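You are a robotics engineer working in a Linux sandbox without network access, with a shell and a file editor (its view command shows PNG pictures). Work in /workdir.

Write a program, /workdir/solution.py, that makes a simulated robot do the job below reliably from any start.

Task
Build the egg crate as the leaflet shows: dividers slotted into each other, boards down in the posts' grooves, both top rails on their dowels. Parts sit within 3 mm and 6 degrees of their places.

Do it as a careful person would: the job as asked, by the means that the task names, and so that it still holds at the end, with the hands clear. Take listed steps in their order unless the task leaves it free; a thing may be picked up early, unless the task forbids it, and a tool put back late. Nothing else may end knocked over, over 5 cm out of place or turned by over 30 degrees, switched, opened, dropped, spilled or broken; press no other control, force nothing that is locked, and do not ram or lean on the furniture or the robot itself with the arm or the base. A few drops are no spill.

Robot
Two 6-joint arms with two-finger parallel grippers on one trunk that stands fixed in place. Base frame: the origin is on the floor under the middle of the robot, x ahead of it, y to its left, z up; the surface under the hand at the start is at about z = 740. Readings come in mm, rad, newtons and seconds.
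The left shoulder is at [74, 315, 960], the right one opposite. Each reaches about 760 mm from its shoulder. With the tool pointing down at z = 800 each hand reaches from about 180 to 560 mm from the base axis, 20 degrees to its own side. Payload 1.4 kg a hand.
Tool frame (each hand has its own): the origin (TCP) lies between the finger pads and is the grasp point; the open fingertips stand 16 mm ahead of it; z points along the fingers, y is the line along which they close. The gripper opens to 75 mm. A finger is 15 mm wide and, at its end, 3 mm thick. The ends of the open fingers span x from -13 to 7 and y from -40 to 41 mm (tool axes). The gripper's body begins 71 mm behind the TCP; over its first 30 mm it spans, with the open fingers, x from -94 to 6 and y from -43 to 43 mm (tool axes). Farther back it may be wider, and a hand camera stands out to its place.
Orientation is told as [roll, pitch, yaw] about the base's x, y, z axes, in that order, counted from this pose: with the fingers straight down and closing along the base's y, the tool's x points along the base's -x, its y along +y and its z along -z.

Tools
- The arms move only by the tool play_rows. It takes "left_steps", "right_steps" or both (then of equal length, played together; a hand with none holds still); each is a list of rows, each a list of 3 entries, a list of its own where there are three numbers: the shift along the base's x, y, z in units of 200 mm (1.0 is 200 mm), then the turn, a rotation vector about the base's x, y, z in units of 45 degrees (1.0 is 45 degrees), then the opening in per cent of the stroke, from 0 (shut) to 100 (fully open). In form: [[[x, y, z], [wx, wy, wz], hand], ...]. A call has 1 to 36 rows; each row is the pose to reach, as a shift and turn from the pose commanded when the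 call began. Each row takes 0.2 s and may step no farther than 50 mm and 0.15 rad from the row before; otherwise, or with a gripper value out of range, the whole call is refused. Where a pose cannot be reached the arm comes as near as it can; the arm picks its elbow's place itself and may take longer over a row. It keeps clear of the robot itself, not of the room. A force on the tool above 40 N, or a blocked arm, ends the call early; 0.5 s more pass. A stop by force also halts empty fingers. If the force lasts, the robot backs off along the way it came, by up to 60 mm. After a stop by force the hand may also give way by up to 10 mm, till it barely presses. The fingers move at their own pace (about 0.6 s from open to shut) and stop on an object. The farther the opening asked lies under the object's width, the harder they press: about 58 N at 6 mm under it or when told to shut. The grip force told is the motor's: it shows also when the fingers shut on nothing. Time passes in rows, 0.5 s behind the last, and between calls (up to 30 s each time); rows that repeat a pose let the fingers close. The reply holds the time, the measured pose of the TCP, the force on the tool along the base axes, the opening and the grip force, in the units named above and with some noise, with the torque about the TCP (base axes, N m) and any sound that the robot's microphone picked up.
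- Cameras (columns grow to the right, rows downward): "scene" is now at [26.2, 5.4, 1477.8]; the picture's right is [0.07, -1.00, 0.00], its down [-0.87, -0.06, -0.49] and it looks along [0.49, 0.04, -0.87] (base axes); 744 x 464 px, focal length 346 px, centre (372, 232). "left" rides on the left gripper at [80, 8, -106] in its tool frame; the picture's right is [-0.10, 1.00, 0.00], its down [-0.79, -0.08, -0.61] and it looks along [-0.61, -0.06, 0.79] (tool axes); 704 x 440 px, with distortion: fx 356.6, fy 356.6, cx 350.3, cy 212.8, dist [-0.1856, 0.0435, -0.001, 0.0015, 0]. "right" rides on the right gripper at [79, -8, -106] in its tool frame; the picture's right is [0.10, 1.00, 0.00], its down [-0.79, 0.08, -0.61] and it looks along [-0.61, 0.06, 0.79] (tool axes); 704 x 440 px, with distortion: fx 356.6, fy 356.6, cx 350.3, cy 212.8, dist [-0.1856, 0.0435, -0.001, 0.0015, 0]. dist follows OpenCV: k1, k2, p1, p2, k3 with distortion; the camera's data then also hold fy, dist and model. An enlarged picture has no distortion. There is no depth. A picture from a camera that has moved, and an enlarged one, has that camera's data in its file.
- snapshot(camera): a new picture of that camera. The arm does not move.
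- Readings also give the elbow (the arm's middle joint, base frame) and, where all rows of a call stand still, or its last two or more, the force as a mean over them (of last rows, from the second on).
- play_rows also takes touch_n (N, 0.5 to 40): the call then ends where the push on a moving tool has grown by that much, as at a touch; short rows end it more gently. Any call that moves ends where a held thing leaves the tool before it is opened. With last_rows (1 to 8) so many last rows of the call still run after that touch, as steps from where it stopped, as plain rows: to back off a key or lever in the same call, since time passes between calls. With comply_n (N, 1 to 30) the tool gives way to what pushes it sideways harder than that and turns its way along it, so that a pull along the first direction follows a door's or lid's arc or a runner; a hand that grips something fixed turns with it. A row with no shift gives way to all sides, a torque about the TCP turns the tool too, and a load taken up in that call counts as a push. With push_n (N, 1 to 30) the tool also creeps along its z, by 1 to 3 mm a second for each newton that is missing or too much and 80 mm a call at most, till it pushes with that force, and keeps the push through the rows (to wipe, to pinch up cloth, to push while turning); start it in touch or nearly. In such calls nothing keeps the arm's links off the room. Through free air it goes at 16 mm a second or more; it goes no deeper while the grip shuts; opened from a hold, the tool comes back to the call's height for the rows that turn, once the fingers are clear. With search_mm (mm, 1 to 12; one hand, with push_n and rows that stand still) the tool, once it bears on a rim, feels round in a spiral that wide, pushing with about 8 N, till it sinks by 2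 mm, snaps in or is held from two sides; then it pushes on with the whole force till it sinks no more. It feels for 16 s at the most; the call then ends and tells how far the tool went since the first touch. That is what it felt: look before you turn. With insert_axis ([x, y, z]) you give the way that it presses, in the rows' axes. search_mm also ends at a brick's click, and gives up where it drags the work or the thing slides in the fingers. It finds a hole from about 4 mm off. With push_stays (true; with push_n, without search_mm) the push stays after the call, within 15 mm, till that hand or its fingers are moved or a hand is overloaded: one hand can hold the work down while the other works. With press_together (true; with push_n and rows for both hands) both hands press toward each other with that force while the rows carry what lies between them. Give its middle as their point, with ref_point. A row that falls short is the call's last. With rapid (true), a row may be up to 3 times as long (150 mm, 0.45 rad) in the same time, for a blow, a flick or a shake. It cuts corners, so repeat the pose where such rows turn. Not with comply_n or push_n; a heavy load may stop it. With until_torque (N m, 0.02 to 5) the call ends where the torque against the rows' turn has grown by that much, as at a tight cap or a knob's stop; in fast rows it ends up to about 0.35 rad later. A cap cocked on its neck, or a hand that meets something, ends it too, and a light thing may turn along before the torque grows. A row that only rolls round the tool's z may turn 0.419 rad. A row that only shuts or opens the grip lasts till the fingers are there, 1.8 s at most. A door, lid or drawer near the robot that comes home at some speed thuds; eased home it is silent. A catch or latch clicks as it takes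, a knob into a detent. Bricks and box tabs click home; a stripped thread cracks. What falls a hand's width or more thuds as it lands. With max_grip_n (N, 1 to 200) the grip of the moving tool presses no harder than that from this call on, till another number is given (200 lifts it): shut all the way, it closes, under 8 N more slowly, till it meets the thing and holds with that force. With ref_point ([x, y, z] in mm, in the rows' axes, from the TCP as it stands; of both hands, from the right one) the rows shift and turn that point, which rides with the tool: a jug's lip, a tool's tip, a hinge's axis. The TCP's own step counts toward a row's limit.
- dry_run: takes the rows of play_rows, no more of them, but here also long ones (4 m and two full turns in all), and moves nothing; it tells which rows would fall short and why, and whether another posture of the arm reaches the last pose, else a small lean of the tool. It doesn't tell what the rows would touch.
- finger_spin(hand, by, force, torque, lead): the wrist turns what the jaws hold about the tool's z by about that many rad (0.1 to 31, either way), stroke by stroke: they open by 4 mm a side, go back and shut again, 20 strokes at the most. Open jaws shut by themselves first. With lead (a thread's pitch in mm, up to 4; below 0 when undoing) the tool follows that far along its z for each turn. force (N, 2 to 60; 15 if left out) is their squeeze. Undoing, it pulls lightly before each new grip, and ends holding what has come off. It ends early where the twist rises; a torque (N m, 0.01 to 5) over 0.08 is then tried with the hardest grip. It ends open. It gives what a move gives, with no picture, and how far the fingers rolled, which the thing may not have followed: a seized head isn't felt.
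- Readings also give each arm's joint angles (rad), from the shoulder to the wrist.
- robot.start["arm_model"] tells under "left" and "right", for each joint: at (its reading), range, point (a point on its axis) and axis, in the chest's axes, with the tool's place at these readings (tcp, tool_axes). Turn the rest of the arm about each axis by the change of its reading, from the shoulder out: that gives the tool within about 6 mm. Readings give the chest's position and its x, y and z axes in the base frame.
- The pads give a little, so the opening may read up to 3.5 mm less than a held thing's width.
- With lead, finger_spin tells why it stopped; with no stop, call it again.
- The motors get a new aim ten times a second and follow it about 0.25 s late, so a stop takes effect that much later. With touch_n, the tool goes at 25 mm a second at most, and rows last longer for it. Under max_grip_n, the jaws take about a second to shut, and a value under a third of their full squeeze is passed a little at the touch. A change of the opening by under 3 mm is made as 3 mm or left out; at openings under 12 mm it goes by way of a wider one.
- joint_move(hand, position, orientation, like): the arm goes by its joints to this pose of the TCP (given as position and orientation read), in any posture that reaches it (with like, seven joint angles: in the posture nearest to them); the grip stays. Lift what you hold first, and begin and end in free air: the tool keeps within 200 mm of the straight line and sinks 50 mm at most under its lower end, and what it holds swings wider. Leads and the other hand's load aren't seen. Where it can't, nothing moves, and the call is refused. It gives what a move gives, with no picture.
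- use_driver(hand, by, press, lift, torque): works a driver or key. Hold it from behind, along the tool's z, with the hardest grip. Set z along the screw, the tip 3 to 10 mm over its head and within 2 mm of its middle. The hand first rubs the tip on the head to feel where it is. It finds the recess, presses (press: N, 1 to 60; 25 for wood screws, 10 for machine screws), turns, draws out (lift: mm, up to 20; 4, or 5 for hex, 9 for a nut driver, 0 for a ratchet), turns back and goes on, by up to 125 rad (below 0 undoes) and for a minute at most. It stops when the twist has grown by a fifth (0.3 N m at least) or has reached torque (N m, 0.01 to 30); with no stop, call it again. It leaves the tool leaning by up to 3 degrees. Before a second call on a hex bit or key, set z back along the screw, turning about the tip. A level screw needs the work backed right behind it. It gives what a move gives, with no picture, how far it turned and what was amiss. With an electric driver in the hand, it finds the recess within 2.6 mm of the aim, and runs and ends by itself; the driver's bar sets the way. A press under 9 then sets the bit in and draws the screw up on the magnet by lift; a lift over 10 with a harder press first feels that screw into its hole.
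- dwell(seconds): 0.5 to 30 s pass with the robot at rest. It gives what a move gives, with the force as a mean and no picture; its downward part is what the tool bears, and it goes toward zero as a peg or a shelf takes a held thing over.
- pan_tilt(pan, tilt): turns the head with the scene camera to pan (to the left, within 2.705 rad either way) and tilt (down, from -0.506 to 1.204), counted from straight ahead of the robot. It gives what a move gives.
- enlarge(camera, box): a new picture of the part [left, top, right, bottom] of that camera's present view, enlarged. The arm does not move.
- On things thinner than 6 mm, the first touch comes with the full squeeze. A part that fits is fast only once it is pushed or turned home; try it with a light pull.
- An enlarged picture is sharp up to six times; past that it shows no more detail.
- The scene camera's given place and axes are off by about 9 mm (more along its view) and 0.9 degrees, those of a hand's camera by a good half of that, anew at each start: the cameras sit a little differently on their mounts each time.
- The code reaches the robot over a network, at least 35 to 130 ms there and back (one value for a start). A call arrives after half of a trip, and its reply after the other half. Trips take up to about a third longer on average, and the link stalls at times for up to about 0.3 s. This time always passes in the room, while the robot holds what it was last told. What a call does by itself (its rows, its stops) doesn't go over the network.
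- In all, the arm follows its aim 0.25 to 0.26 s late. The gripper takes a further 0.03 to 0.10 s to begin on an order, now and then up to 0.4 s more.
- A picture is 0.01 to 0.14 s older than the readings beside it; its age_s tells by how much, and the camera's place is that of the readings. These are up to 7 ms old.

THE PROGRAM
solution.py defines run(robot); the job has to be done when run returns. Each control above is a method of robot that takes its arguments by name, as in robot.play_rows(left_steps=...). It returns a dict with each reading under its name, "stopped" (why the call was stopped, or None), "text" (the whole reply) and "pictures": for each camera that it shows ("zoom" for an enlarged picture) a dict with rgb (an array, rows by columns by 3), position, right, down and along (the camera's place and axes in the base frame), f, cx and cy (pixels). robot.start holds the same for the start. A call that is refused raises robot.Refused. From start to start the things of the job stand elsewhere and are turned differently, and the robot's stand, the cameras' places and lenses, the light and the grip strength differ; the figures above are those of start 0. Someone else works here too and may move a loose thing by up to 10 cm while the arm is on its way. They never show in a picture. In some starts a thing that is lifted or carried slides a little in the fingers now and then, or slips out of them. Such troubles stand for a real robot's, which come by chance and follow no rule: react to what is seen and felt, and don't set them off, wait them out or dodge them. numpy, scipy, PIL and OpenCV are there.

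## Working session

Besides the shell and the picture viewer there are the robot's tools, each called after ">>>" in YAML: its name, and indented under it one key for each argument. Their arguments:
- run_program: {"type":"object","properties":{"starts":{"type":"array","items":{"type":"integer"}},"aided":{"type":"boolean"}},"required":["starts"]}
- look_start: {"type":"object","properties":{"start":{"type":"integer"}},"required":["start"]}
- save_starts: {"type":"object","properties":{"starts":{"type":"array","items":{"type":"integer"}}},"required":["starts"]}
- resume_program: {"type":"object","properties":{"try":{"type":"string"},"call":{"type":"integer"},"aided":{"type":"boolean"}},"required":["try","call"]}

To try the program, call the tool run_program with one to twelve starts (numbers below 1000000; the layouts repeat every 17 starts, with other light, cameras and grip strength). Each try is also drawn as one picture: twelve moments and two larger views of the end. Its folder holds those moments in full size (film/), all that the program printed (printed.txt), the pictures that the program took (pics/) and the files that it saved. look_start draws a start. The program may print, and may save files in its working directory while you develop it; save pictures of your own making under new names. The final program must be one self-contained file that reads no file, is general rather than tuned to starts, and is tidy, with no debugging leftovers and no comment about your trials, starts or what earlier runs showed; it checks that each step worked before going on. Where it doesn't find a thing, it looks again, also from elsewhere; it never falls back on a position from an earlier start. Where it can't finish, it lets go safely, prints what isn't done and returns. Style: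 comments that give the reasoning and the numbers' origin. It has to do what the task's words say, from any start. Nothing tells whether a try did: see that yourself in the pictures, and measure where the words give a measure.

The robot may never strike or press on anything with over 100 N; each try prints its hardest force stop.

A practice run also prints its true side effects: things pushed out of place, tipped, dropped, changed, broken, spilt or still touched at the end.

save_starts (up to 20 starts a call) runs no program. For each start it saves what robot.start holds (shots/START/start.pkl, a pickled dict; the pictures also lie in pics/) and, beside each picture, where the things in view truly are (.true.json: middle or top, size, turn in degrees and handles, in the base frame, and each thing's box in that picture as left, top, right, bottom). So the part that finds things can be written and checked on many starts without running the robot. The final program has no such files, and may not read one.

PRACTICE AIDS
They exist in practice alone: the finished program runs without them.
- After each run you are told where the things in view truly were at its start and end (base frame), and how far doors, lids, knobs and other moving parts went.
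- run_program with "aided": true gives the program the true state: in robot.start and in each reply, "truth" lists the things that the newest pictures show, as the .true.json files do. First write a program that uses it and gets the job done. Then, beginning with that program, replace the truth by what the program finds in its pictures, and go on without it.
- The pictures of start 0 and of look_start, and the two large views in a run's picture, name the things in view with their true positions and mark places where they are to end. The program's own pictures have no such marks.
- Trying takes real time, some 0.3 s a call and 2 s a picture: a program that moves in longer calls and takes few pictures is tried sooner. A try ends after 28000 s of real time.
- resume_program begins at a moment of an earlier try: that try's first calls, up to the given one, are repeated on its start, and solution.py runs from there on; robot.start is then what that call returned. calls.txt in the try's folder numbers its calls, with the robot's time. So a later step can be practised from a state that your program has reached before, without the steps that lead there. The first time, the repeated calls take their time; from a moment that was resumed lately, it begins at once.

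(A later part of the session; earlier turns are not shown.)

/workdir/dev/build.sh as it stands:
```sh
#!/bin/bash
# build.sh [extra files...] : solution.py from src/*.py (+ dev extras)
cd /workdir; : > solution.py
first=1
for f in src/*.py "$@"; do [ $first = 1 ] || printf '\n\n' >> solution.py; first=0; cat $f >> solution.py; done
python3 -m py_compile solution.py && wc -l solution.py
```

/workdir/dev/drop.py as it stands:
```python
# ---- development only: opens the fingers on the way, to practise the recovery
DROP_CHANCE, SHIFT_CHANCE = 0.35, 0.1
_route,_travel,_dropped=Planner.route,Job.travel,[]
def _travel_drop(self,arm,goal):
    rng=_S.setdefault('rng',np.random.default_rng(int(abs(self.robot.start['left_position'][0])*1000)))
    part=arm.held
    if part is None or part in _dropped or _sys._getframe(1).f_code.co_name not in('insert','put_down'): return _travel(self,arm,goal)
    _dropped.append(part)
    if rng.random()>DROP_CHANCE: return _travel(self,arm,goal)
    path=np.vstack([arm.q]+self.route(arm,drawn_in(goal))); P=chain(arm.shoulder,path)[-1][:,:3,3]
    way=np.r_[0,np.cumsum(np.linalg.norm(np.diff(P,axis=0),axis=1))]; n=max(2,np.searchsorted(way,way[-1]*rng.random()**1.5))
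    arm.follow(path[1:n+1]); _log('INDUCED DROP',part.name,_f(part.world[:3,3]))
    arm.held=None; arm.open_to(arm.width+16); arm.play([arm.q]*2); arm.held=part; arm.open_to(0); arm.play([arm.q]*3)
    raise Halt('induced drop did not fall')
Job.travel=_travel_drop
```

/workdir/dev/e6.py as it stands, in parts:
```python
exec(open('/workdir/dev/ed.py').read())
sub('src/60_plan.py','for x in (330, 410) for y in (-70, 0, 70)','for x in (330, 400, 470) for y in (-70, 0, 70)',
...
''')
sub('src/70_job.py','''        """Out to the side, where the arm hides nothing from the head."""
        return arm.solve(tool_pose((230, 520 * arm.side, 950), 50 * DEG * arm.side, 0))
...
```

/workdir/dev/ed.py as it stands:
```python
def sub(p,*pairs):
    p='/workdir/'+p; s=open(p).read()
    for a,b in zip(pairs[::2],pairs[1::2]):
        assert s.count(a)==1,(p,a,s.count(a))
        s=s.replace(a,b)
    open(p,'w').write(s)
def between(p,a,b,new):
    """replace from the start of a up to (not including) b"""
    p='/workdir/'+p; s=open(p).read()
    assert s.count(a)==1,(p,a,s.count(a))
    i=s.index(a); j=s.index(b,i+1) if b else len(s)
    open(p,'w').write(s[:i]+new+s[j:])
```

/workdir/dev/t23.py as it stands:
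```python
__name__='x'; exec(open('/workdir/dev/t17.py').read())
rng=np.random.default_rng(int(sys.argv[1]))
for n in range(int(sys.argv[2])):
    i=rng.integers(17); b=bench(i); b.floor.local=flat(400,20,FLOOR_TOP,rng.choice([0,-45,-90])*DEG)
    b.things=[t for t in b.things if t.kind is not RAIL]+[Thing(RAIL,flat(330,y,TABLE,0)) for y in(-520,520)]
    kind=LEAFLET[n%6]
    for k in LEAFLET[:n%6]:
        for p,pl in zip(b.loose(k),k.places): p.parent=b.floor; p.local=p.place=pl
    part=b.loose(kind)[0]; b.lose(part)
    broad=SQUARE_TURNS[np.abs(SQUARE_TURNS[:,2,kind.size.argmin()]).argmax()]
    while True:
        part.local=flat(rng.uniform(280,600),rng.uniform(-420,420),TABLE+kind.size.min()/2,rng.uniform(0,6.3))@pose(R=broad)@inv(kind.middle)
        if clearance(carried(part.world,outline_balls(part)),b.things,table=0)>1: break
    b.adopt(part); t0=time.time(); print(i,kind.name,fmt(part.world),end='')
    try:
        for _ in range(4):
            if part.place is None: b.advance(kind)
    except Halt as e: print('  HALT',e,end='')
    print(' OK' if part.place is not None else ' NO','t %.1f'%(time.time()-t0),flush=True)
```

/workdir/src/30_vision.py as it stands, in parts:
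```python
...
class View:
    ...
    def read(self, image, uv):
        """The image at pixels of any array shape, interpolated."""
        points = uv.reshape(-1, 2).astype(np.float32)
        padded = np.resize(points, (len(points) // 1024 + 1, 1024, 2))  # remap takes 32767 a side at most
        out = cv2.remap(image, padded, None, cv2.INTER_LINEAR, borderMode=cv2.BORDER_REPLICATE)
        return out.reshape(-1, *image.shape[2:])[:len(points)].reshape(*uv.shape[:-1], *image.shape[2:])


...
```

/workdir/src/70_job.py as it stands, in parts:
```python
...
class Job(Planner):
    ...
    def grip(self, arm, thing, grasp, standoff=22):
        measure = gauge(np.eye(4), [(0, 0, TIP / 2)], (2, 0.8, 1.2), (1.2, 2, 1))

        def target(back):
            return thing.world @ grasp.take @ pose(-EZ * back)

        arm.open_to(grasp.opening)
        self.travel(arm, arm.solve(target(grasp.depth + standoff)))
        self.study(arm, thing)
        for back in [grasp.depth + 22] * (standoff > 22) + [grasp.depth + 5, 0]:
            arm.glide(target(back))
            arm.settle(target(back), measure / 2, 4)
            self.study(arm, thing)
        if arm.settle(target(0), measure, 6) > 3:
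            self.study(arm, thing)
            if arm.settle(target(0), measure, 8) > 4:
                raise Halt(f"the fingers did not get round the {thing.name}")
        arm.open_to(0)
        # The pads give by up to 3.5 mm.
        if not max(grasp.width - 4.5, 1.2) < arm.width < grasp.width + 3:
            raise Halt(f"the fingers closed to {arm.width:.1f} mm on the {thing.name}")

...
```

```bash
cd /workdir && export OMP_NUM_THREADS=1 && python3 - <<'EOF'
exec(open('/workdir/dev/ed.py').read())
sub('src/70_job.py','for back in [grasp.depth + 22] * (standoff > 22) + [grasp.depth + 5, 0]:','for back in [grasp.depth + short for short in (22, 5) if short < standoff] + [0]:')
EOF
(python3 dev/t23.py 1 18 > /tmp/a.txt 2>&1 &); python3 dev/t23.py 2 18 2>&1 | tail -20 | cut -c1-150; sleep 8; tail -20 /tmp/a.txt | cut -c1-150
```

```text
14 long divider (481,215,-22) lo:l2.0 HO lo:r0.8 OK t 2.9
14 cross divider (332,-266,-130) cr:r2.0 HO cr:l0.3 OK t 3.8
8 post (532,92,0) po:l1.0 HO po:r0.5 OK t 4.6
10 side board (447,-352,16) si:r1.7 HO si:l0.8 OK t 3.7
8 end board (309,296,-50) en:l1.7 HO en:r0.6 OK t 3.4
14 top rail (594,-45,114) to:r7.8/36 HO to:l1.9 OK t 12.4
4 long divider (276,-254,113) lo:r1.8 HO lo:l0.8 OK t 5.7
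16 cross divider (276,-258,74) cr:r2.0 HO cr:l0.0 OK t 5.3
1 post (602,318,0) po:l0.3 HO po:r0.1 OK t 2.3
4 side board (584,-189,-34) si:r1.8 HO si:l0.8 OK t 3.6
15 end board (346,-241,-66) en:r1.7 HO en:l0.6 OK t 5.9
14 top rail (588,-408,-75) to:r1.2 HO to:l1.9 OK t 6.1
11 long divider (355,-381,178) lo:r1.8 HO lo:l0.8 OK t 3.2
10 cross divider (492,220,5) cr:l2.8 HO cr:r0.3 OK t 4.3
1 post (534,400,0) po:l0.3 HO po:r0.5 OK t 3.1
4 side board (589,443,-1) si:l2.5 HO si:r0.6 OK t 3.4
13 end board (304,-406,134) en:r1.7 HO en:l0.6 OK t 3.3
3 top rail (330,-269,110) to:r1.1 HO to:l1.9 OK t 11.4
8 long divider (359,234,11) lo:l2.2 HO lo:r0.3 OK t 5.9
8 cross divider (609,30,-48)  HALT no cross divider is in reach NO t 1.4
7 post (368,-329,0) po:r0.1 HO po:l0.1 OK t 3.0
11 side board (554,-150,-12) si:r1.8 HO si:l0.8 OK t 4.7
11 end board (495,-247,-172) en:r2.5 HO en:l0.0 OK t 4.2
15 top rail (281,-199,152) to:r1.2 HO to:l1.6 OK t 11.9
10 long divider (468,281,33) lo:l3.9/15 HO lo:r0.4 OK t 3.4
16 cross divider (360,-333,3) cr:r2.0 HO cr:l0.0 OK t 3.3
15 post (502,280,0)  HALT no post is in reach NO t 1.2
9 side board (530,210,-175) si:l1.8 HO si:r0.3 OK t 4.0
12 end board (539,158,90) en:l2.5 HO en:r0.5 OK t 3.2
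9 top rail (441,239,106) to:l1.1 HO to:r1.9 OK t 7.7
15 long divider (387,380,135) lo:l2.4 HO lo:r0.6 OK t 3.5
13 cross divider (384,-362,-102) cr:r2.0 HO cr:l0.8 OK t 3.2
6 post (322,-278,0) po:r0.3 HO po:l0.1 OK t 4.2
7 side board (605,-377,-47) si:r1.8 HO si:l0.8 OK t 3.5
10 end board (490,105,128) en:l2.6 HO en:r0.5 OK t 3.8
7 top rail (403,-403,29) to:r1.0 HO to:l2.2 OK t 6.6
```

```bash
cd /workdir && dev/build.sh dev/hook.py dev/drop.py
```

```text
2672 solution.py
```

>>> run_program:
  starts: [13,15,7,21,20,26,17,8]

```text
start 13: the program ran to its end; ended at 767 s after 563 calls; force stops 0; side effects: none; picture: runs/021_start13/film.png
truly, at the start (base frame, mm): egg crate floor middle [467.0, 25.0, 754.0], turned 94.0 degrees; corner post middle [622.0, 363.0, 790.0], turned 80.0 degrees; corner post middle [612.0, 306.0, 790.0], turned 170.0 degrees; corner post middle [602.0, 249.0, 790.0], turned 80.0 degrees; long divider middle [313.0, 351.0, 773.0], turned -109.0 degrees; long side board middle [385.0, 327.0, 782.0], turned -109.0 degrees; end board middle [538.0, -217.0, 782.0], turned -83.0 degrees; top rail middle [373.0, -225.0, 747.0], turned -89.0 degrees; long divider middle [349.0, 339.0, 773.0], turned -109.0 degrees; long side board middle [421.0, 315.0, 782.0], turned -109.0 degrees; end board middle [576.0, -212.0, 782.0], turned -83.0 degrees; top rail middle [701.0, -180.0, 747.0], turned 72.0 degrees; cross divider middle [425.0, -231.0, 773.0], turned -83.0 degrees; cross divider middle [463.0, -226.0, 773.0], turned -83.0 degrees; cross divider middle [501.0, -221.0, 773.0], turned -83.0 degrees; short slotted stand middle [367.0, 333.0, 751.0], turned -109.0 degrees
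truly, at the end (base frame, mm): egg crate floor middle [409.0, 16.0, 754.0], turned 134.0 degrees; corner post middle [632.0, 421.0, 790.0], turned 170.0 degrees; corner post middle [622.0, 363.0, 790.0], turned 80.0 degrees; corner post middle [612.0, 306.0, 790.0], turned 170.0 degrees; corner post middle [602.0, 249.0, 790.0], turned 80.0 degrees; long divider middle [272.0, 362.0, 742.0], turned -110.0 degrees; long side board middle [385.0, 327.0, 782.0], turned -109.0 degrees; end board middle [538.0, -217.0, 782.0], turned -83.0 degrees; top rail middle [374.0, -497.0, 747.0], turned 129.0 degrees; long divider middle [349.0, 339.0, 773.0], turned -109.0 degrees; long side board middle [421.0, 315.0, 782.0], turned -109.0 degrees; end board middle [576.0, -212.0, 782.0], turned -83.0 degrees; top rail middle [701.0, -180.0, 747.0], turned 72.0 degrees; cross divider middle [425.0, -231.0, 773.0], turned -83.0 degrees; cross divider middle [463.0, -226.0, 773.0], turned -83.0 degrees; cross divider middle [501.0, -221.0, 773.0], turned -83.0 degrees
Trouble: a part has slipped out of the fingers
Trouble: a part has slipped out of the fingers
Trouble: the fingers did not get round the long divider
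Trouble: the fingers did not get round the long divider
Trouble: the fingers did not get round the long divider
Trouble: the fingers did not get round the long divider
Trouble: the fingers did not get round the long divider
Trouble: the fingers did not get round the long divider
Trouble: the fingers did not get round the long divider
Trouble: the fingers did not get round the long divider
Trouble: the fingers did not get round the long divider
Trouble: row 13 steps farther than a row can; nothing moved
Trouble: row 15 steps farther than a row can; nothing moved
Trouble: row 15 steps farther than a row can; nothing moved
Not built in: 2 long divider, 3 cross divider, 4 post, 2 side board, 2 end board, 2 top rail

start 15: the program ran to its end; ended at 3888 s after 2863 calls; force stops 3, the hardest at 61 N; side effects: none; picture: runs/021_start15/film.png
truly, at the start (base frame, mm): egg crate floor middle [304.0, 22.0, 754.0], turned 0.0 degrees; corner post middle [534.0, 347.0, 790.0], turned -163.0 degrees; corner post middle [551.0, 291.0, 790.0], turned 107.0 degrees; corner post middle [568.0, 236.0, 790.0], turned -163.0 degrees; corner post middle [585.0, 180.0, 790.0], turned 107.0 degrees; long divider middle [263.0, 298.0, 773.0], turned -84.0 degrees; long side board middle [339.0, 306.0, 782.0], turned -84.0 degrees; end board middle [514.0, -250.0, 782.0], turned -114.0 degrees; top rail middle [201.0, -326.0, 747.0], turned 88.0 degrees; long divider middle [301.0, 302.0, 773.0], turned -84.0 degrees; long side board middle [377.0, 309.0, 782.0], turned -84.0 degrees; end board middle [548.0, -265.0, 782.0], turned -114.0 degrees; top rail middle [312.0, -320.0, 747.0], turned 90.0 degrees; cross divider middle [409.0, -204.0, 773.0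], turned -114.0 degrees; cross divider middle [444.0, -219.0, 773.0], turned -114.0 degrees; cross divider middle [479.0, -234.0, 773.0], turned -114.0 degrees
truly, at the end (base frame, mm): egg crate floor middle [362.0, 25.0, 754.0], turned -21.0 degrees; corner post middle [534.0, 347.0, 790.0], turned -163.0 degrees; corner post middle [551.0, 291.0, 790.0], turned 107.0 degrees; corner post middle [568.0, 236.0, 790.0], turned -163.0 degrees; corner post middle [585.0, 180.0, 790.0], turned 107.0 degrees; long divider middle [388.0, 79.0, 765.0], turned 155.0 degrees; long side board middle [319.0, 297.0, 782.0], turned -85.0 degrees; end board middle [514.0, -250.0, 782.0], turned -114.0 degrees; top rail middle [201.0, -326.0, 747.0], turned 88.0 degrees; long divider middle [337.0, 6.0, 783.0], turned -21.0 degrees; long side board middle [357.0, 300.0, 782.0], turned -84.0 degrees; end board middle [546.0, -264.0, 782.0], turned -114.0 degrees; top rail middle [282.0, -302.0, 747.0], turned 77.0 degrees; cross divider middle [406.0, -619.0, 742.0], turned 135.0 degrees; cross divider middle [444.0, -219.0, 773.0], turned -114.0 degrees; cross divider middle [479.0, -234.0, 773.0], turned -114.0 degrees
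Trouble: a part has slipped out of the fingers
Trouble: the floor is not where it was
Trouble: the long divider is not where it was
The left arm stopped: stopped in row 3 (left hand): the force on the tool passed its limit at 43 N (the readings are from after the stop); the commanded pose is now the measured one
Trouble: the cross divider does not go in
Trouble: the cross divider does not go in
Trouble: the cross divider does not go in
Trouble: the cross divider does not go in
Trouble: the long divider is not where it was
Trouble: the long divider is not where it was
Trouble: the long divider is not where it was
Trouble: the fingers closed to 15.2 mm on the long divider
Trouble: the fingers did not get round the long divider
The right arm stopped: stopped in row 16 (right hand): the force on the tool passed its limit at 51 N (the readings are from after the stop); the commanded pose is now the measured one
The right arm stopped: stopped in row 4 (right hand): the force on the tool passed its limit at 61 N (the readings are from after the stop); the commanded pose is now the measured one
Trouble: the long divider is not where it was
Trouble: the right arm has no free way
Not built in: 1 long divider, 3 cross divider, 4 post, 2 side board, 2 end board, 2 top rail

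start 7: the program ran to its end; ended at 462 s after 235 calls; force stops 0; side effects: crate long1 is still touched; picture: runs/021_start7/film.png
truly, at the start (base frame, mm): egg crate floor middle [373.0, 35.0, 754.0], turned -178.0 degrees; corner post middle [528.0, 408.0, 790.0], turned 154.0 degrees; corner post middle [503.0, 356.0, 790.0], turned 64.0 degrees; corner post middle [477.0, 304.0, 790.0], turned 154.0 degrees; corner post middle [452.0, 251.0, 790.0], turned 64.0 degrees; long divider middle [238.0, 274.0, 773.0], turned -61.0 degrees; long side board middle [305.0, 310.0, 782.0], turned -61.0 degrees; end board middle [490.0, -203.0, 782.0], turned -74.0 degrees; top rail middle [200.0, -284.0, 747.0], turned 76.0 degrees; long divider middle [272.0, 292.0, 773.0], turned -61.0 degrees; long side board middle [338.0, 328.0, 782.0], turned -61.0 degrees; end board middle [526.0, -192.0, 782.0], turned -74.0 degrees; top rail middle [291.0, -192.0, 747.0], turned -95.0 degrees; cross divider middle [380.0, -235.0, 773.0], turned -74.0 degrees; cross divider middle [417.0, -224.0, 773.0], turned -74.0 degrees; cross divider middle [453.0, -213.0, 773.0], turned -74.0 degrees
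truly, at the end (base frame, mm): egg crate floor middle [373.0, 35.0, 754.0], turned -178.0 degrees; corner post middle [528.0, 408.0, 790.0], turned 154.0 degrees; corner post middle [503.0, 356.0, 790.0], turned 64.0 degrees; corner post middle [477.0, 304.0, 790.0], turned 154.0 degrees; corner post middle [452.0, 251.0, 790.0], turned 64.0 degrees; long divider middle [261.0, 281.0, 772.0], turned -59.0 degrees; long side board middle [321.0, 323.0, 782.0], turned -59.0 degrees; end board middle [490.0, -203.0, 782.0], turned -74.0 degrees; top rail middle [200.0, -284.0, 747.0], turned 76.0 degrees; long divider middle [434.0, 410.0, 877.0], turned 50.0 degrees; long side board middle [352.0, 341.0, 782.0], turned -59.0 degrees; end board middle [526.0, -192.0, 782.0], turned -74.0 degrees; top rail middle [291.0, -192.0, 747.0], turned -95.0 degrees; cross divider middle [380.0, -235.0, 773.0], turned -74.0 degrees; cross divider middle [417.0, -224.0, 773.0], turned -74.0 degrees; cross divider middle [453.0, -213.0, 773.0], turned -74.0 degrees
Trouble: a part has slipped out of the fingers
Trouble: the fingers did not get round the long divider
Trouble: the long divider is not where it was
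Trouble: the long divider is not where it was
Trouble: the long divider is not where it was
Trouble: there is no room to lay the long divider aside
Trouble: the left arm has no free way
Trouble: the left arm has no free way
Trouble: the left arm has no free way
Trouble: the left arm has no free way
Trouble: the left arm has no free way
Trouble: the left arm has no free way
Trouble: the left arm has no free way
Trouble: the left arm has no free way
Not built in: 2 long divider, 3 cross divider, 4 post, 2 side board, 2 end board, 2 top rail

start 21: the program ran to its end; ended at 2291 s after 736 calls; force stops 0; side effects: none; picture: runs/021_start21/film.png
truly, at the start (base frame, mm): egg crate floor middle [451.0, -65.0, 754.0], turned 9.0 degrees; corner post middle [530.0, 286.0, 790.0], turned -150.0 degrees; corner post middle [559.0, 236.0, 790.0], turned 120.0 degrees; corner post middle [588.0, 185.0, 790.0], turned -150.0 degrees; corner post middle [617.0, 135.0, 790.0], turned 120.0 degrees; long divider middle [295.0, 298.0, 773.0], turned -87.0 degrees; long side board middle [371.0, 301.0, 782.0], turned -87.0 degrees; end board middle [498.0, -374.0, 782.0], turned -115.0 degrees; top rail middle [231.0, -287.0, 747.0], turned -102.0 degrees; long divider middle [333.0, 300.0, 773.0], turned -87.0 degrees; long side board middle [409.0, 303.0, 782.0], turned -87.0 degrees; end board middle [533.0, -390.0, 782.0], turned -115.0 degrees; top rail middle [307.0, -321.0, 747.0], turned -94.0 degrees; cross divider middle [395.0, -327.0, 773.0], turned -115.0 degrees; cross divider middle [429.0, -343.0, 773.0], turned -115.0 degrees; cross divider middle [464.0, -358.0, 773.0], turned -115.0 degrees
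truly, at the end (base frame, mm): egg crate floor middle [351.0, 2.0, 754.0], turned 0.0 degrees; corner post middle [530.0, 286.0, 790.0], turned -150.0 degrees; corner post middle [559.0, 236.0, 790.0], turned 120.0 degrees; corner post middle [588.0, 185.0, 790.0], turned -150.0 degrees; corner post middle [617.0, 135.0, 790.0], turned 120.0 degrees; long divider middle [352.0, -24.0, 783.0], turned 0.0 degrees; long side board middle [371.0, 301.0, 782.0], turned -87.0 degrees; end board middle [498.0, -374.0, 782.0], turned -115.0 degrees; top rail middle [231.0, -287.0, 747.0], turned -102.0 degrees; long divider middle [352.0, 28.0, 783.0], turned 0.0 degrees; long side board middle [409.0, 303.0, 782.0], turned -87.0 degrees; end board middle [533.0, -390.0, 782.0], turned -115.0 degrees; top rail middle [307.0, -321.0, 747.0], turned -94.0 degrees; cross divider middle [351.0, 2.0, 783.0], turned -90.0 degrees; cross divider middle [446.0, -351.0, 772.0], turned -115.0 degrees; cross divider middle [467.0, -360.0, 773.0], turned -115.0 degrees
Trouble: a part has slipped out of the fingers
Trouble: a part has slipped out of the fingers
The left arm stopped: stopped in row 22 (left hand): the arm was blocked (forearm on something outside); the commanded pose is now the measured one
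Trouble: the left arm met something on its way
Trouble: the cross divider could not be found
Trouble: the cross divider could not be found
Trouble: the cross divider could not be found
Trouble: the cross divider could not be found
Trouble: the cross divider could not be found
Trouble: the cross divider could not be found
Trouble: the cross divider could not be found
Trouble: the cross divider could not be found
Trouble: the cross divider could not be found
Trouble: the cross divider could not be found
Trouble: the cross divider could not be found
Not built in: 2 cross divider, 4 post, 2 side board, 2 end board, 2 top rail

start 20: the program ran to its end; ended at 718 s after 538 calls; force stops 0; side effects: none; picture: runs/021_start20/film.png
truly, at the start (base frame, mm): egg crate floor middle [529.0, 49.0, 754.0], turned -85.0 degrees; corner post middle [620.0, 319.0, 790.0], turned -169.0 degrees; corner post middle [632.0, 262.0, 790.0], turned 101.0 degrees; long divider middle [352.0, 315.0, 773.0], turned -67.0 degrees; long side board middle [422.0, 344.0, 782.0], turned -67.0 degrees; end board middle [544.0, -258.0, 782.0], turned -72.0 degrees; top rail middle [303.0, -23.0, 747.0], turned 79.0 degrees; long divider middle [387.0, 329.0, 773.0], turned -67.0 degrees; long side board middle [457.0, 359.0, 782.0], turned -67.0 degrees; end board middle [580.0, -247.0, 782.0], turned -72.0 degrees; top rail middle [329.0, -240.0, 747.0], turned -89.0 degrees; cross divider middle [435.0, -293.0, 773.0], turned -72.0 degrees; cross divider middle [471.0, -281.0, 773.0], turned -72.0 degrees; cross divider middle [507.0, -270.0, 773.0], turned -72.0 degrees; short slotted stand middle [405.0, 337.0, 751.0], turned -67.0 degrees; long slotted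 stand middle [507.0, -270.0, 751.0], turned -72.0 degrees
truly, at the end (base frame, mm): egg crate floor middle [411.0, 8.0, 754.0], turned -47.0 degrees; corner post middle [597.0, 432.0, 790.0], turned -169.0 degrees; corner post middle [609.0, 376.0, 790.0], turned 101.0 degrees; corner post middle [620.0, 319.0, 790.0], turned -169.0 degrees; corner post middle [632.0, 262.0, 790.0], turned 101.0 degrees; long divider middle [392.0, -11.0, 783.0], turned -47.0 degrees; long side board middle [422.0, 344.0, 782.0], turned -67.0 degrees; end board middle [510.0, -266.0, 782.0], turned -74.0 degrees; top rail middle [371.0, -523.0, 747.0], turned -61.0 degrees; long divider middle [429.0, 26.0, 783.0], turned -47.0 degrees; long side board middle [457.0, 359.0, 782.0], turned -67.0 degrees; end board middle [544.0, -256.0, 782.0], turned -74.0 degrees; top rail middle [329.0, -240.0, 747.0], turned -89.0 degrees; cross divider middle [404.0, -295.0, 773.0], turned -74.0 degrees; cross divider middle [437.0, -287.0, 773.0], turned -74.0 degrees; cross divider middle [474.0, -276.0, 773.0], turned -74.0 degrees
Trouble: a part has slipped out of the fingers
Trouble: a part has slipped out of the fingers
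Trouble: the fingers closed to 0.0 mm on the cross divider
Trouble: the fingers closed to 0.0 mm on the cross divider
Trouble: the fingers closed to 0.0 mm on the cross divider
Trouble: the right arm has no free way
Trouble: the right arm has no free way
Trouble: the right arm has no free way
Trouble: the right arm has no free way
Trouble: the right arm has no free way
Trouble: the right arm has no free way
Trouble: the right arm has no free way
Trouble: the right arm has no free way
Trouble: the right arm has no free way
Not built in: 3 cross divider, 4 post, 2 side board, 2 end board, 2 top rail

start 26: the program ran to its end; ended at 2562 s after 1919 calls; force stops 0; side effects: none; picture: runs/021_start26/film.png
truly, at the start (base frame, mm): egg crate floor middle [536.0, 161.0, 754.0], turned -176.0 degrees; corner post middle [525.0, 501.0, 790.0], turned -169.0 degrees; corner post middle [537.0, 445.0, 790.0], turned 101.0 degrees; corner post middle [548.0, 388.0, 790.0], turned -169.0 degrees; corner post middle [559.0, 331.0, 790.0], turned 101.0 degrees; long divider middle [271.0, 418.0, 773.0], turned -111.0 degrees; long side board middle [342.0, 392.0, 782.0], turned -111.0 degrees; end board middle [431.0, -206.0, 782.0], turned -74.0 degrees; top rail middle [336.0, 115.0, 747.0], turned -85.0 degrees; long divider middle [306.0, 405.0, 773.0], turned -111.0 degrees; long side board middle [377.0, 379.0, 782.0], turned -111.0 degrees; end board middle [468.0, -195.0, 782.0], turned -74.0 degrees; top rail middle [458.0, -44.0, 747.0], turned -15.0 degrees; cross divider middle [321.0, -237.0, 773.0], turned -74.0 degrees; cross divider middle [358.0, -227.0, 773.0], turned -74.0 degrees; cross divider middle [394.0, -216.0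, 773.0], turned -74.0 degrees
truly, at the end (base frame, mm): egg crate floor middle [382.0, 55.0, 754.0], turned 149.0 degrees; corner post middle [525.0, 501.0, 790.0], turned -169.0 degrees; corner post middle [537.0, 445.0, 790.0], turned 101.0 degrees; corner post middle [548.0, 388.0, 790.0], turned -169.0 degrees; corner post middle [559.0, 331.0, 790.0], turned 101.0 degrees; long divider middle [448.0, 46.0, 783.0], turned 148.0 degrees; long side board middle [342.0, 392.0, 782.0], turned -111.0 degrees; end board middle [375.0, -297.0, 782.0], turned -44.0 degrees; top rail middle [461.0, 599.0, 747.0], turned 30.0 degrees; long divider middle [375.0, -19.0, 760.0], turned 117.0 degrees; long side board middle [377.0, 379.0, 782.0], turned -111.0 degrees; end board middle [401.0, -269.0, 782.0], turned -43.0 degrees; top rail middle [434.0, -574.0, 747.0], turned -45.0 degrees; cross divider middle [296.0, -382.0, 773.0], turned -43.0 degrees; cross divider middle [439.0, 332.0, 765.0], turned -104.0 degrees; cross divider middle [368.0, -337.0, 773.0], turned -44.0 degrees
Trouble: a part has slipped out of the fingers
Trouble: the fingers closed to 7.0 mm on the cross divider
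Trouble: the cross divider does not go in
Trouble: the cross divider does not go in
Trouble: the cross divider does not go in
Trouble: the fingers did not get round the long divider
Trouble: the fingers closed to 0.0 mm on the long divider
Trouble: the fingers closed to 0.0 mm on the long divider
Trouble: the fingers closed to 0.0 mm on the long divider
Trouble: the fingers closed to 0.0 mm on the long divider
Trouble: the fingers closed to 0.0 mm on the long divider
Trouble: the fingers closed to 0.0 mm on the long divider
Trouble: the fingers closed to 0.0 mm on the long divider
Trouble: the fingers closed to 0.0 mm on the long divider
Not built in: 1 long divider, 3 cross divider, 4 post, 2 side board, 2 end board, 2 top rail

start 17: the program ran to its end; ended at 965 s after 646 calls; force stops 0; side effects: none; picture: runs/021_start17/film.png
truly, at the start (base frame, mm): egg crate floor middle [575.0, 7.0, 754.0], turned -137.0 degrees; corner post middle [679.0, 398.0, 790.0], turned 162.0 degrees; corner post middle [660.0, 343.0, 790.0], turned 72.0 degrees; corner post middle [642.0, 288.0, 790.0], turned 162.0 degrees; corner post middle [624.0, 233.0, 790.0], turned 72.0 degrees; long divider middle [355.0, 359.0, 773.0], turned -113.0 degrees; long side board middle [425.0, 330.0, 782.0], turned -113.0 degrees; end board middle [550.0, -244.0, 782.0], turned -81.0 degrees; top rail middle [376.0, -256.0, 747.0], turned -87.0 degrees; long divider middle [390.0, 345.0, 773.0], turned -113.0 degrees; long side board middle [460.0, 315.0, 782.0], turned -113.0 degrees; end board middle [587.0, -238.0, 782.0], turned -81.0 degrees; top rail middle [347.0, 20.0, 747.0], turned -68.0 degrees; cross divider middle [437.0, -262.0, 773.0],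 turned -81.0 degrees; cross divider middle [475.0, -256.0, 773.0], turned -81.0 degrees; cross divider middle [512.0, -250.0, 773.0], turned -81.0 degrees
truly, at the end (base frame, mm): egg crate floor middle [476.0, 12.0, 754.0], turned 150.0 degrees; corner post middle [679.0, 398.0, 790.0], turned 162.0 degrees; corner post middle [660.0, 343.0, 790.0], turned 72.0 degrees; corner post middle [642.0, 288.0, 790.0], turned 162.0 degrees; corner post middle [624.0, 233.0, 790.0], turned 72.0 degrees; long divider middle [488.0, 36.0, 783.0], turned 150.0 degrees; long side board middle [425.0, 330.0, 782.0], turned -113.0 degrees; end board middle [550.0, -244.0, 782.0], turned -81.0 degrees; top rail middle [376.0, -256.0, 747.0], turned -87.0 degrees; long divider middle [462.0, -9.0, 783.0], turned -30.0 degrees; long side board middle [461.0, 317.0, 782.0], turned -113.0 degrees; end board middle [587.0, -238.0, 782.0], turned -81.0 degrees; top rail middle [430.0, -428.0, 747.0], turned 137.0 degrees; cross divider middle [437.0, -262.0, 773.0], turned -81.0 degrees; cross divider middle [475.0, 13.0, 783.0], turned -120.0 degrees; cross divider middle [473.0, -257.0, 764.0], turned -80.0 degrees
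Trouble: a part has slipped out of the fingers
Trouble: a part has slipped out of the fingers
Trouble: a part has slipped out of the fingers
Trouble: the cross divider is not where it was
Trouble: there is no room to bring the long stand within reach
Trouble: there is no room to bring the long stand within reach
Trouble: there is no room to bring the long stand within reach
Trouble: there is no room to bring the long stand within reach
Trouble: there is no room to bring the long stand within reach
Trouble: there is no room to bring the long stand within reach
Trouble: there is no room to bring the long stand within reach
Trouble: there is no room to bring the long stand within reach
Trouble: there is no room to bring the long stand within reach
Trouble: there is no room to bring the long stand within reach
Not built in: 2 cross divider, 4 post, 2 side board, 2 end board, 2 top rail

start 8: the program ran to its end; ended at 1154 s after 847 calls; force stops 0; side effects: none; picture: runs/021_start8/film.png
truly, at the start (base frame, mm): egg crate floor middle [493.0, 45.0, 754.0], turned 11.0 degrees; corner post middle [541.0, 399.0, 790.0], turned -168.0 degrees; corner post middle [553.0, 342.0, 790.0], turned 102.0 degrees; corner post middle [565.0, 286.0, 790.0], turned -168.0 degrees; corner post middle [578.0, 229.0, 790.0], turned 102.0 degrees; long divider middle [350.0, 370.0, 773.0], turned -91.0 degrees; long side board middle [426.0, 369.0, 782.0], turned -91.0 degrees; end board middle [546.0, -319.0, 782.0], turned -90.0 degrees; top rail middle [354.0, -292.0, 747.0], turned -86.0 degrees; long divider middle [388.0, 369.0, 773.0], turned -91.0 degrees; long side board middle [464.0, 369.0, 782.0], turned -91.0 degrees; end board middle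 [584.0, -319.0, 782.0], turned -90.0 degrees; top rail middle [540.0, -132.0, 747.0], turned 3.0 degrees; cross divider middle [432.0, -320.0, 773.0], turned -90.0 degrees; cross divider middle [470.0, -320.0, 773.0], turned -90.0 degrees; cross divider middle [508.0, -320.0, 773.0], turned -90.0 degrees
truly, at the end (base frame, mm): egg crate floor middle [370.0, 3.0, 754.0], turned 89.0 degrees; corner post middle [541.0, 399.0, 790.0], turned -168.0 degrees; corner post middle [553.0, 342.0, 790.0], turned 102.0 degrees; corner post middle [565.0, 286.0, 790.0], turned -168.0 degrees; corner post middle [578.0, 229.0, 790.0], turned 102.0 degrees; long divider middle [344.0, 4.0, 783.0], turned 89.0 degrees; long side board middle [426.0, 369.0, 782.0], turned -90.0 degrees; end board middle [546.0, -319.0, 782.0], turned -90.0 degrees; top rail middle [354.0, -292.0, 747.0], turned -86.0 degrees; long divider middle [396.0, 3.0, 783.0], turned 89.0 degrees; long side board middle [466.0, 369.0, 782.0], turned -90.0 degrees; end board middle [584.0, -319.0, 782.0], turned -90.0 degrees; top rail middle [462.0, -587.0, 747.0], turned -45.0 degrees; cross divider middle [370.0, 3.0, 783.0], turned 179.0 degrees; cross divider middle [498.0, -324.0, 770.0], turned -90.0 degrees; cross divider middle [512.0, -320.0, 773.0], turned -90.0 degrees
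Trouble: a part has slipped out of the fingers
Trouble: there is no room to bring the short stand within reach
Trouble: a part has slipped out of the fingers
Trouble: a part has slipped out of the fingers
Trouble: the fingers closed to 0.0 mm on the cross divider
Trouble: the fingers closed to 0.0 mm on the cross divider
Trouble: the fingers closed to 0.0 mm on the cross divider
Trouble: the fingers closed to 0.0 mm on the cross divider
Trouble: the fingers closed to 0.0 mm on the cross divider
Trouble: the fingers closed to 0.0 mm on the cross divider
Trouble: the fingers closed to 0.0 mm on the cross divider
Trouble: the fingers closed to 0.0 mm on the cross divider
Trouble: the fingers closed to 0.0 mm on the cross divider
Trouble: the fingers closed to 0.0 mm on the cross divider
Not built in: 2 cross divider, 4 post, 2 side board, 2 end board, 2 top rail
```

```bash
cd /workdir && ls && ls dev src && wc -l src/* && cat dev/build.sh && cat dev/hook.py && cat dev/drop.py && cat dev/lg.sh
```

```text
__pycache__
dev
pics
runs
shots
solution.py
src
start0
dev:
a.png
b.png
bak
base.py
build.sh
crop.py
drop.py
e1.py
e10.py
e11.py
e2.py
e3.py
e4.py
e5.py
e6.py
e7.py
e8.py
e9.py
ed.py
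ev.py
fit4.pkl
groups.pkl
hook.py
kin0.py
kin_data.pkl
lay.py
layouts.pkl
lg.sh
m0.png
m1.png
m2.png
mont.py
montage.py
p1.py
p2.py
shapes0.py
slips.py
st.py
t1.py
t10.py
t11.py
t12.py
t13.py
t14.py
t15.py
t16.py
t17.py
t18.py
t19.py
t2.py
t20.py
t21.py
t22.py
t23.py
t3.py
t4.py
t5.py
t6.py
t7.py
t8.py
t9.py

src:
10_geometry.py
20_parts.py
30_vision.py
35_finding.py
37_fallen.py
40_kinematics.py
45_arm.py
50_bench.py
60_plan.py
70_job.py
   170 src/10_geometry.py
   151 src/20_parts.py
   292 src/30_vision.py
   140 src/35_finding.py
   132 src/37_fallen.py
   158 src/40_kinematics.py
   213 src/45_arm.py
   252 src/50_bench.py
   496 src/60_plan.py
   527 src/70_job.py
  2531 total
#!/bin/bash
# build.sh [extra files...] : solution.py from src/*.py (+ dev extras)
cd /workdir; : > solution.py
first=1
for f in src/*.py "$@"; do [ $first = 1 ] || printf '\n\n' >> solution.py; first=0; cat $f >> solution.py; done
python3 -m py_compile solution.py && wc -l solution.py
# ---- development hooks: log file and overlays
import time as _time, traceback as _tb, sys as _sys, pickle as _pickle
np.set_printoptions(precision=2,suppress=True,linewidth=200)
_L=open('log.txt','w'); _S={'n':0,'clock':0,'calls':0,'depth':0,'pulses':0}
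def _log(*a):
    print('%4d %6.1f'%(_S['calls'],_S['clock']),' '*_S['depth'],*a,file=_L); _L.flush()
def _f(v): return '['+' '.join('%.1f'%x for x in np.ravel(v))+']'
def _tw(t): return _f(np.r_[t[:3],t[3:]/DEG])
def _draw(view,marks):
    im=np.ascontiguousarray(view.rgb[:,:,::-1]).copy()
    b=view.blind>0; im[b]=im[b]*.8+(50,0,0)
    for m in marks:
        if m.view is view:
            for p,w in zip(m.uv,m.residuals(1.)[1]):
                cv2.circle(im,tuple((p*8).round().astype(int)),5,(0,255,0) if w>.15 else (255,0,255),-1,cv2.LINE_AA,3)
    return cv2.copyMakeBorder(im,0,max(0,470-im.shape[0]),0,0,0)[:470]
class _Robot:
    def __init__(s,r): s._r=r
    def __getattr__(s,k):
        v=getattr(s._r,k)
        if k in('start','Refused'): return v
        def f(**kw):
            _S['calls']+=1
            out=v(**kw); _S['clock']=out.get('clock',_S['clock']); _S['last']=out
            if out.get('stopped'): _log('STOPPED',k,out['text'][:300])
            elif k=='play_rows' and any(w in out['text'] for w in('thud','click','sound','short','hear')): _log('TEXT',out['text'][:300])
            return out
        return f
def _wrap(cls,name,after=None,before=None):
    if not hasattr(cls,name): return
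    f=getattr(cls,name)
    def g(self,*a,**k):
        c=before(self,*a,**k) if before else _log(name,*[getattr(x,'name',None) or getattr(getattr(x,'part',0),'name','') for x in a])
        _S['depth']+=1
        try: r=f(self,*a,**k)
        except Exception as e:
            _S['depth']-=1
            if after and name=='look': after(self,c,None,*a,**k)
            _log(name,'RAISED',type(e).__name__,e) if not hasattr(e,'_seen') else 0
            if not isinstance(e,Halt) and not hasattr(e,'_seen'): _log(_tb.format_exc())
            e._seen=1; raise
        _S['depth']-=1
        if after: after(self,c,r,*a,**k)
        return r
    setattr(cls,name,g)
def _b_look(self,views,*w,**k): return [a.hand.local for a in self.arms],[t.local for t in w],_time.time()
def _a_look(self,c,r,views,*w,**k):
    _S['n']+=1
    s='look#%d %.1fs'%(_S['n'],_time.time()-c[2])+''.join(' %d/%.2f'%support([m]) for m in self.marks)
    for a,T in zip(self.arms,c[0]):
        d=twist_between(T,a.hand.local)
        if np.abs(d).max()>0 and views[0].camera is a.camera: s+=' hand'+_tw(d)
    for t,T in zip(w,c[1]): s+=' %s %d/%.2f'%(t.name[:5],*support(self.marks,t))+(_tw(twist_between(T,t.local)) if t.parent is not None else _f(twist_between(T,t.local)[[0,1,5]]*(1,1,1/DEG)))
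    if w and _S.get('place') is not None and w[0].kind in LEAFLET and self.floor in w: s+=' AT'+_tw(twist_between(self.floor.world@_S['place'],w[0].world))
    if w and w[0].parent is None: s+=' @'+_f(np.r_[w[0].world[:2,3],yaw_of(w[0].world)/DEG])+' z%.1f'%[a for a in self.arms if views[0].camera is a.camera or views[0].camera is self.head][0].hand.world[2,3]
    _log(s)
    cv2.imwrite('look%03d.jpg'%_S['n'],np.hstack([_draw(v,self.marks) for v in views]),[cv2.IMWRITE_JPEG_QUALITY,88])
_wrap(Bench,'look',_a_look,_b_look)
_wrap(Bench,'seek',lambda self,c,r,v,s,sc,f,l:_log('  seek moved',f.name or 'hand',_tw(twist_between(c,f.local))) if r else 0,lambda self,v,s,sc,f,l:f.local)
def _b_ins(self,arm,part,place): _S['place']=place; _log('insert',part.name,_f(place[:2,3]))
_wrap(Job,'insert',None,_b_ins)
for _n in('pick','watch','park','let_go','slide','recover','put_down','take_stock','hand_over','clear_away','set_aside','inspect','finish','lose','slide_back'): _wrap(Job,_n)
_wrap(Job,'drag',lambda self,c,r,arm,t,path:_log('dragged',_f(np.r_[t.world[:2,3],yaw_of(t.world)/DEG]),'goal',_f(np.r_[path[-1][:2,3],yaw_of(path[-1])/DEG])),lambda self,arm,t,path:_log('drag',arm.name,t.name,_f(np.r_[t.world[:2,3],yaw_of(t.world)/DEG]),len(path)))
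def _a_grip(self,c,r,arm,thing,g,*a,**k): _log('gripped',arm.width,'w%.0f d%.0f cost %.1f'%(g.width,g.depth,g.cost),'q',_f(arm.q/DEG))
_wrap(Job,'grip',_a_grip)
_wrap(Job,'lower',lambda self,c,r,arm,part,goal,*a,**k:_log('lowered',_f(c),'->',_tw(twist_between(goal,part.world))),lambda self,arm,part,goal,*a,**k:self.heights(part,goal))
_P=open('pulses.txt','w')
def _b_pulse(self,c): _S['pulses']+=1; _S['bk']=self.stickiness.copy(); return self.q
def _a_pulse(self,c,r,ch):
    sw=_sys._getframe(2).f_code.co_name!='settle'
    if sw: _log('swing',_f(ch[1]/DEG*10),_f((self.q-c)/DEG*10))
    print(_S['calls'],self.side,int(sw),int(self.held is not None),*['%.3f'%v for v in np.r_[c,ch,_S['bk'][(ch<0).astype(int),np.arange(6)],self.q-c]/DEG],file=_P); _P.flush()
_wrap(Arm,'pulse',_a_pulse,_b_pulse)
_wrap(Job,'thread',lambda self,c,r,*a:0 if r else _log('RETREAT'),lambda self,arm,*a:_log('thread q',_f(arm.q/DEG)))
_wrap(Arm,'settle',lambda self,c,r,goal,*a,**k:_log('settle',c[1],_S['pulses']-c[0],'pulses -> %.2f'%r,_tw(twist_between(goal,self.hand.world))),lambda self,goal,*a,**k:(_S['pulses'],_tw(twist_between(goal,self.hand.world))))
_wrap(Bench,'find_fingers',lambda self,c,r,arm,*a:_log('fingers',r,_tw(twist_between(c,arm.camera.local))),lambda self,arm,*a:arm.camera.local)
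def _a_kit(self,c,r,*a):
    _log('kit',[(t.name,_f(np.r_[t.world[:2,3],yaw_of(t.world)/DEG]),'%.2f'%support(self.marks,t)[1]) for t in self.things if t.parent is None])
_wrap(Bench,'find_kit',_a_kit)
_wrap(Job,'prepare',lambda self,c,r:[_log(a.name,'errors',_f(a.errors[:12]/DEG),_tw(a.errors[12:18]),_tw(a.errors[18:])) for a in self.arms])
def _a_seat(self,c,r,part):
    _log('seat',part.name,'OK' if part.place is not None else 'NO',_tw(twist_between(self.floor.world@c,part.world)) if c is not None else 'not entered')
_wrap(Job,'seat',_a_seat,lambda self,part:self.entered(part))
_wrap(Job,'advance',None,lambda self,kind:None)
_wrap(Job,'turn_to_fit',lambda self,c,r,part,*a,**k:_log('turned',part.name,_tw(twist_between(c,part.local))) if part.fallen and not np.allclose(c,part.local) else 0,lambda self,part,*a,**k:part.local)
def _a_ff(self,c,r,part): _log('found',part.name,_f((part.world@part.kind.middle)[:3,3]),'up',_f(part.world[2,:3]*10),'on',part.parent and part.parent.name)
_wrap(Job,'find_fallen',_a_ff)
_locate=locate
def locate(kind,clues,chart,last,reach,rng):
    t0=_time.time(); T,s=_locate(kind,clues,chart,last,reach,rng); _S['loc']=_S.get('loc',0)+1; job=_S['job']
    _log('locate#%d %.0fs'%(_S['loc'],_time.time()-t0),kind.name,'score %.2f'%s,_f((T@kind.middle)[:3,3]),'up',_f(T[2,:3]*10))
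    views=[c.view for c in clues]; p=Thing(kind,T); ms=[Marks(v,[p],job.things+[p]) for v in views]; ms=[m for m in ms if len(m.uv)]
    for m in ms: m.search(4)
    cv2.imwrite('loc%03d.jpg'%_S['loc'],np.hstack([_draw(v,ms) for v in views[-2:]]),[cv2.IMWRITE_JPEG_QUALITY,88])
    _pickle.dump(dict(kind=kind.name,last=last,reach=reach,T=T,open=job.open_table,things=[(t.name,t.world) for t in job.things],
        views=[dict(rgb=cv2.imencode('.png',v.rgb)[1],f=v.f,centre=v.centre,dist=v.dist,blind=np.packbits(v.blind),T=v.camera.world) for v in views]),open('loc%03d.pkl'%_S['loc'],'wb'))
    return T,s
_wrap(Job,'prepare',None,lambda self:_S.update(job=self))
_run=run
def run(robot):
    t0=_time.time()
    try: _run(_Robot(robot))
    except Exception: _log(_tb.format_exc()); print(_tb.format_exc()[-700:])
    _log('END real %.0f s'%(_time.time()-t0))
# ---- development only: opens the fingers on the way, to practise the recovery
DROP_CHANCE, SHIFT_CHANCE = 0.35, 0.1
_route,_travel,_dropped=Planner.route,Job.travel,[]
def _travel_drop(self,arm,goal):
    rng=_S.setdefault('rng',np.random.default_rng(int(abs(self.robot.start['left_position'][0])*1000)))
    part=arm.held
    if part is None or part in _dropped or _sys._getframe(1).f_code.co_name not in('insert','put_down'): return _travel(self,arm,goal)
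    _dropped.append(part)
    if rng.random()>DROP_CHANCE: return _travel(self,arm,goal)
    path=np.vstack([arm.q]+self.route(arm,drawn_in(goal))); P=chain(arm.shoulder,path)[-1][:,:3,3]
    way=np.r_[0,np.cumsum(np.linalg.norm(np.diff(P,axis=0),axis=1))]; n=max(2,np.searchsorted(way,way[-1]*rng.random()**1.5))
    arm.follow(path[1:n+1]); _log('INDUCED DROP',part.name,_f(part.world[:3,3]))
    arm.held=None; arm.open_to(arm.width+16); arm.play([arm.q]*2); arm.held=part; arm.open_to(0); arm.play([arm.q]*3)
    raise Halt('induced drop did not fall')
Job.travel=_travel_drop
#!/bin/bash
# lg.sh run/start [from] [to] : compact log
sed -n "${2:-1},${3:-9999}p" /workdir/runs/${1/\//_start}/log.txt | sed -E 's/^ *([0-9]+) +[0-9.]+ +/\1 /; s/ [0-9.]+s / /; s/-0\.0/0/g; s/0\.0\b/0/g; s/\b0\./\./g; s/ floor [0-9]+\/[0-9.]+//' | cut -c1-${W:-200}
```

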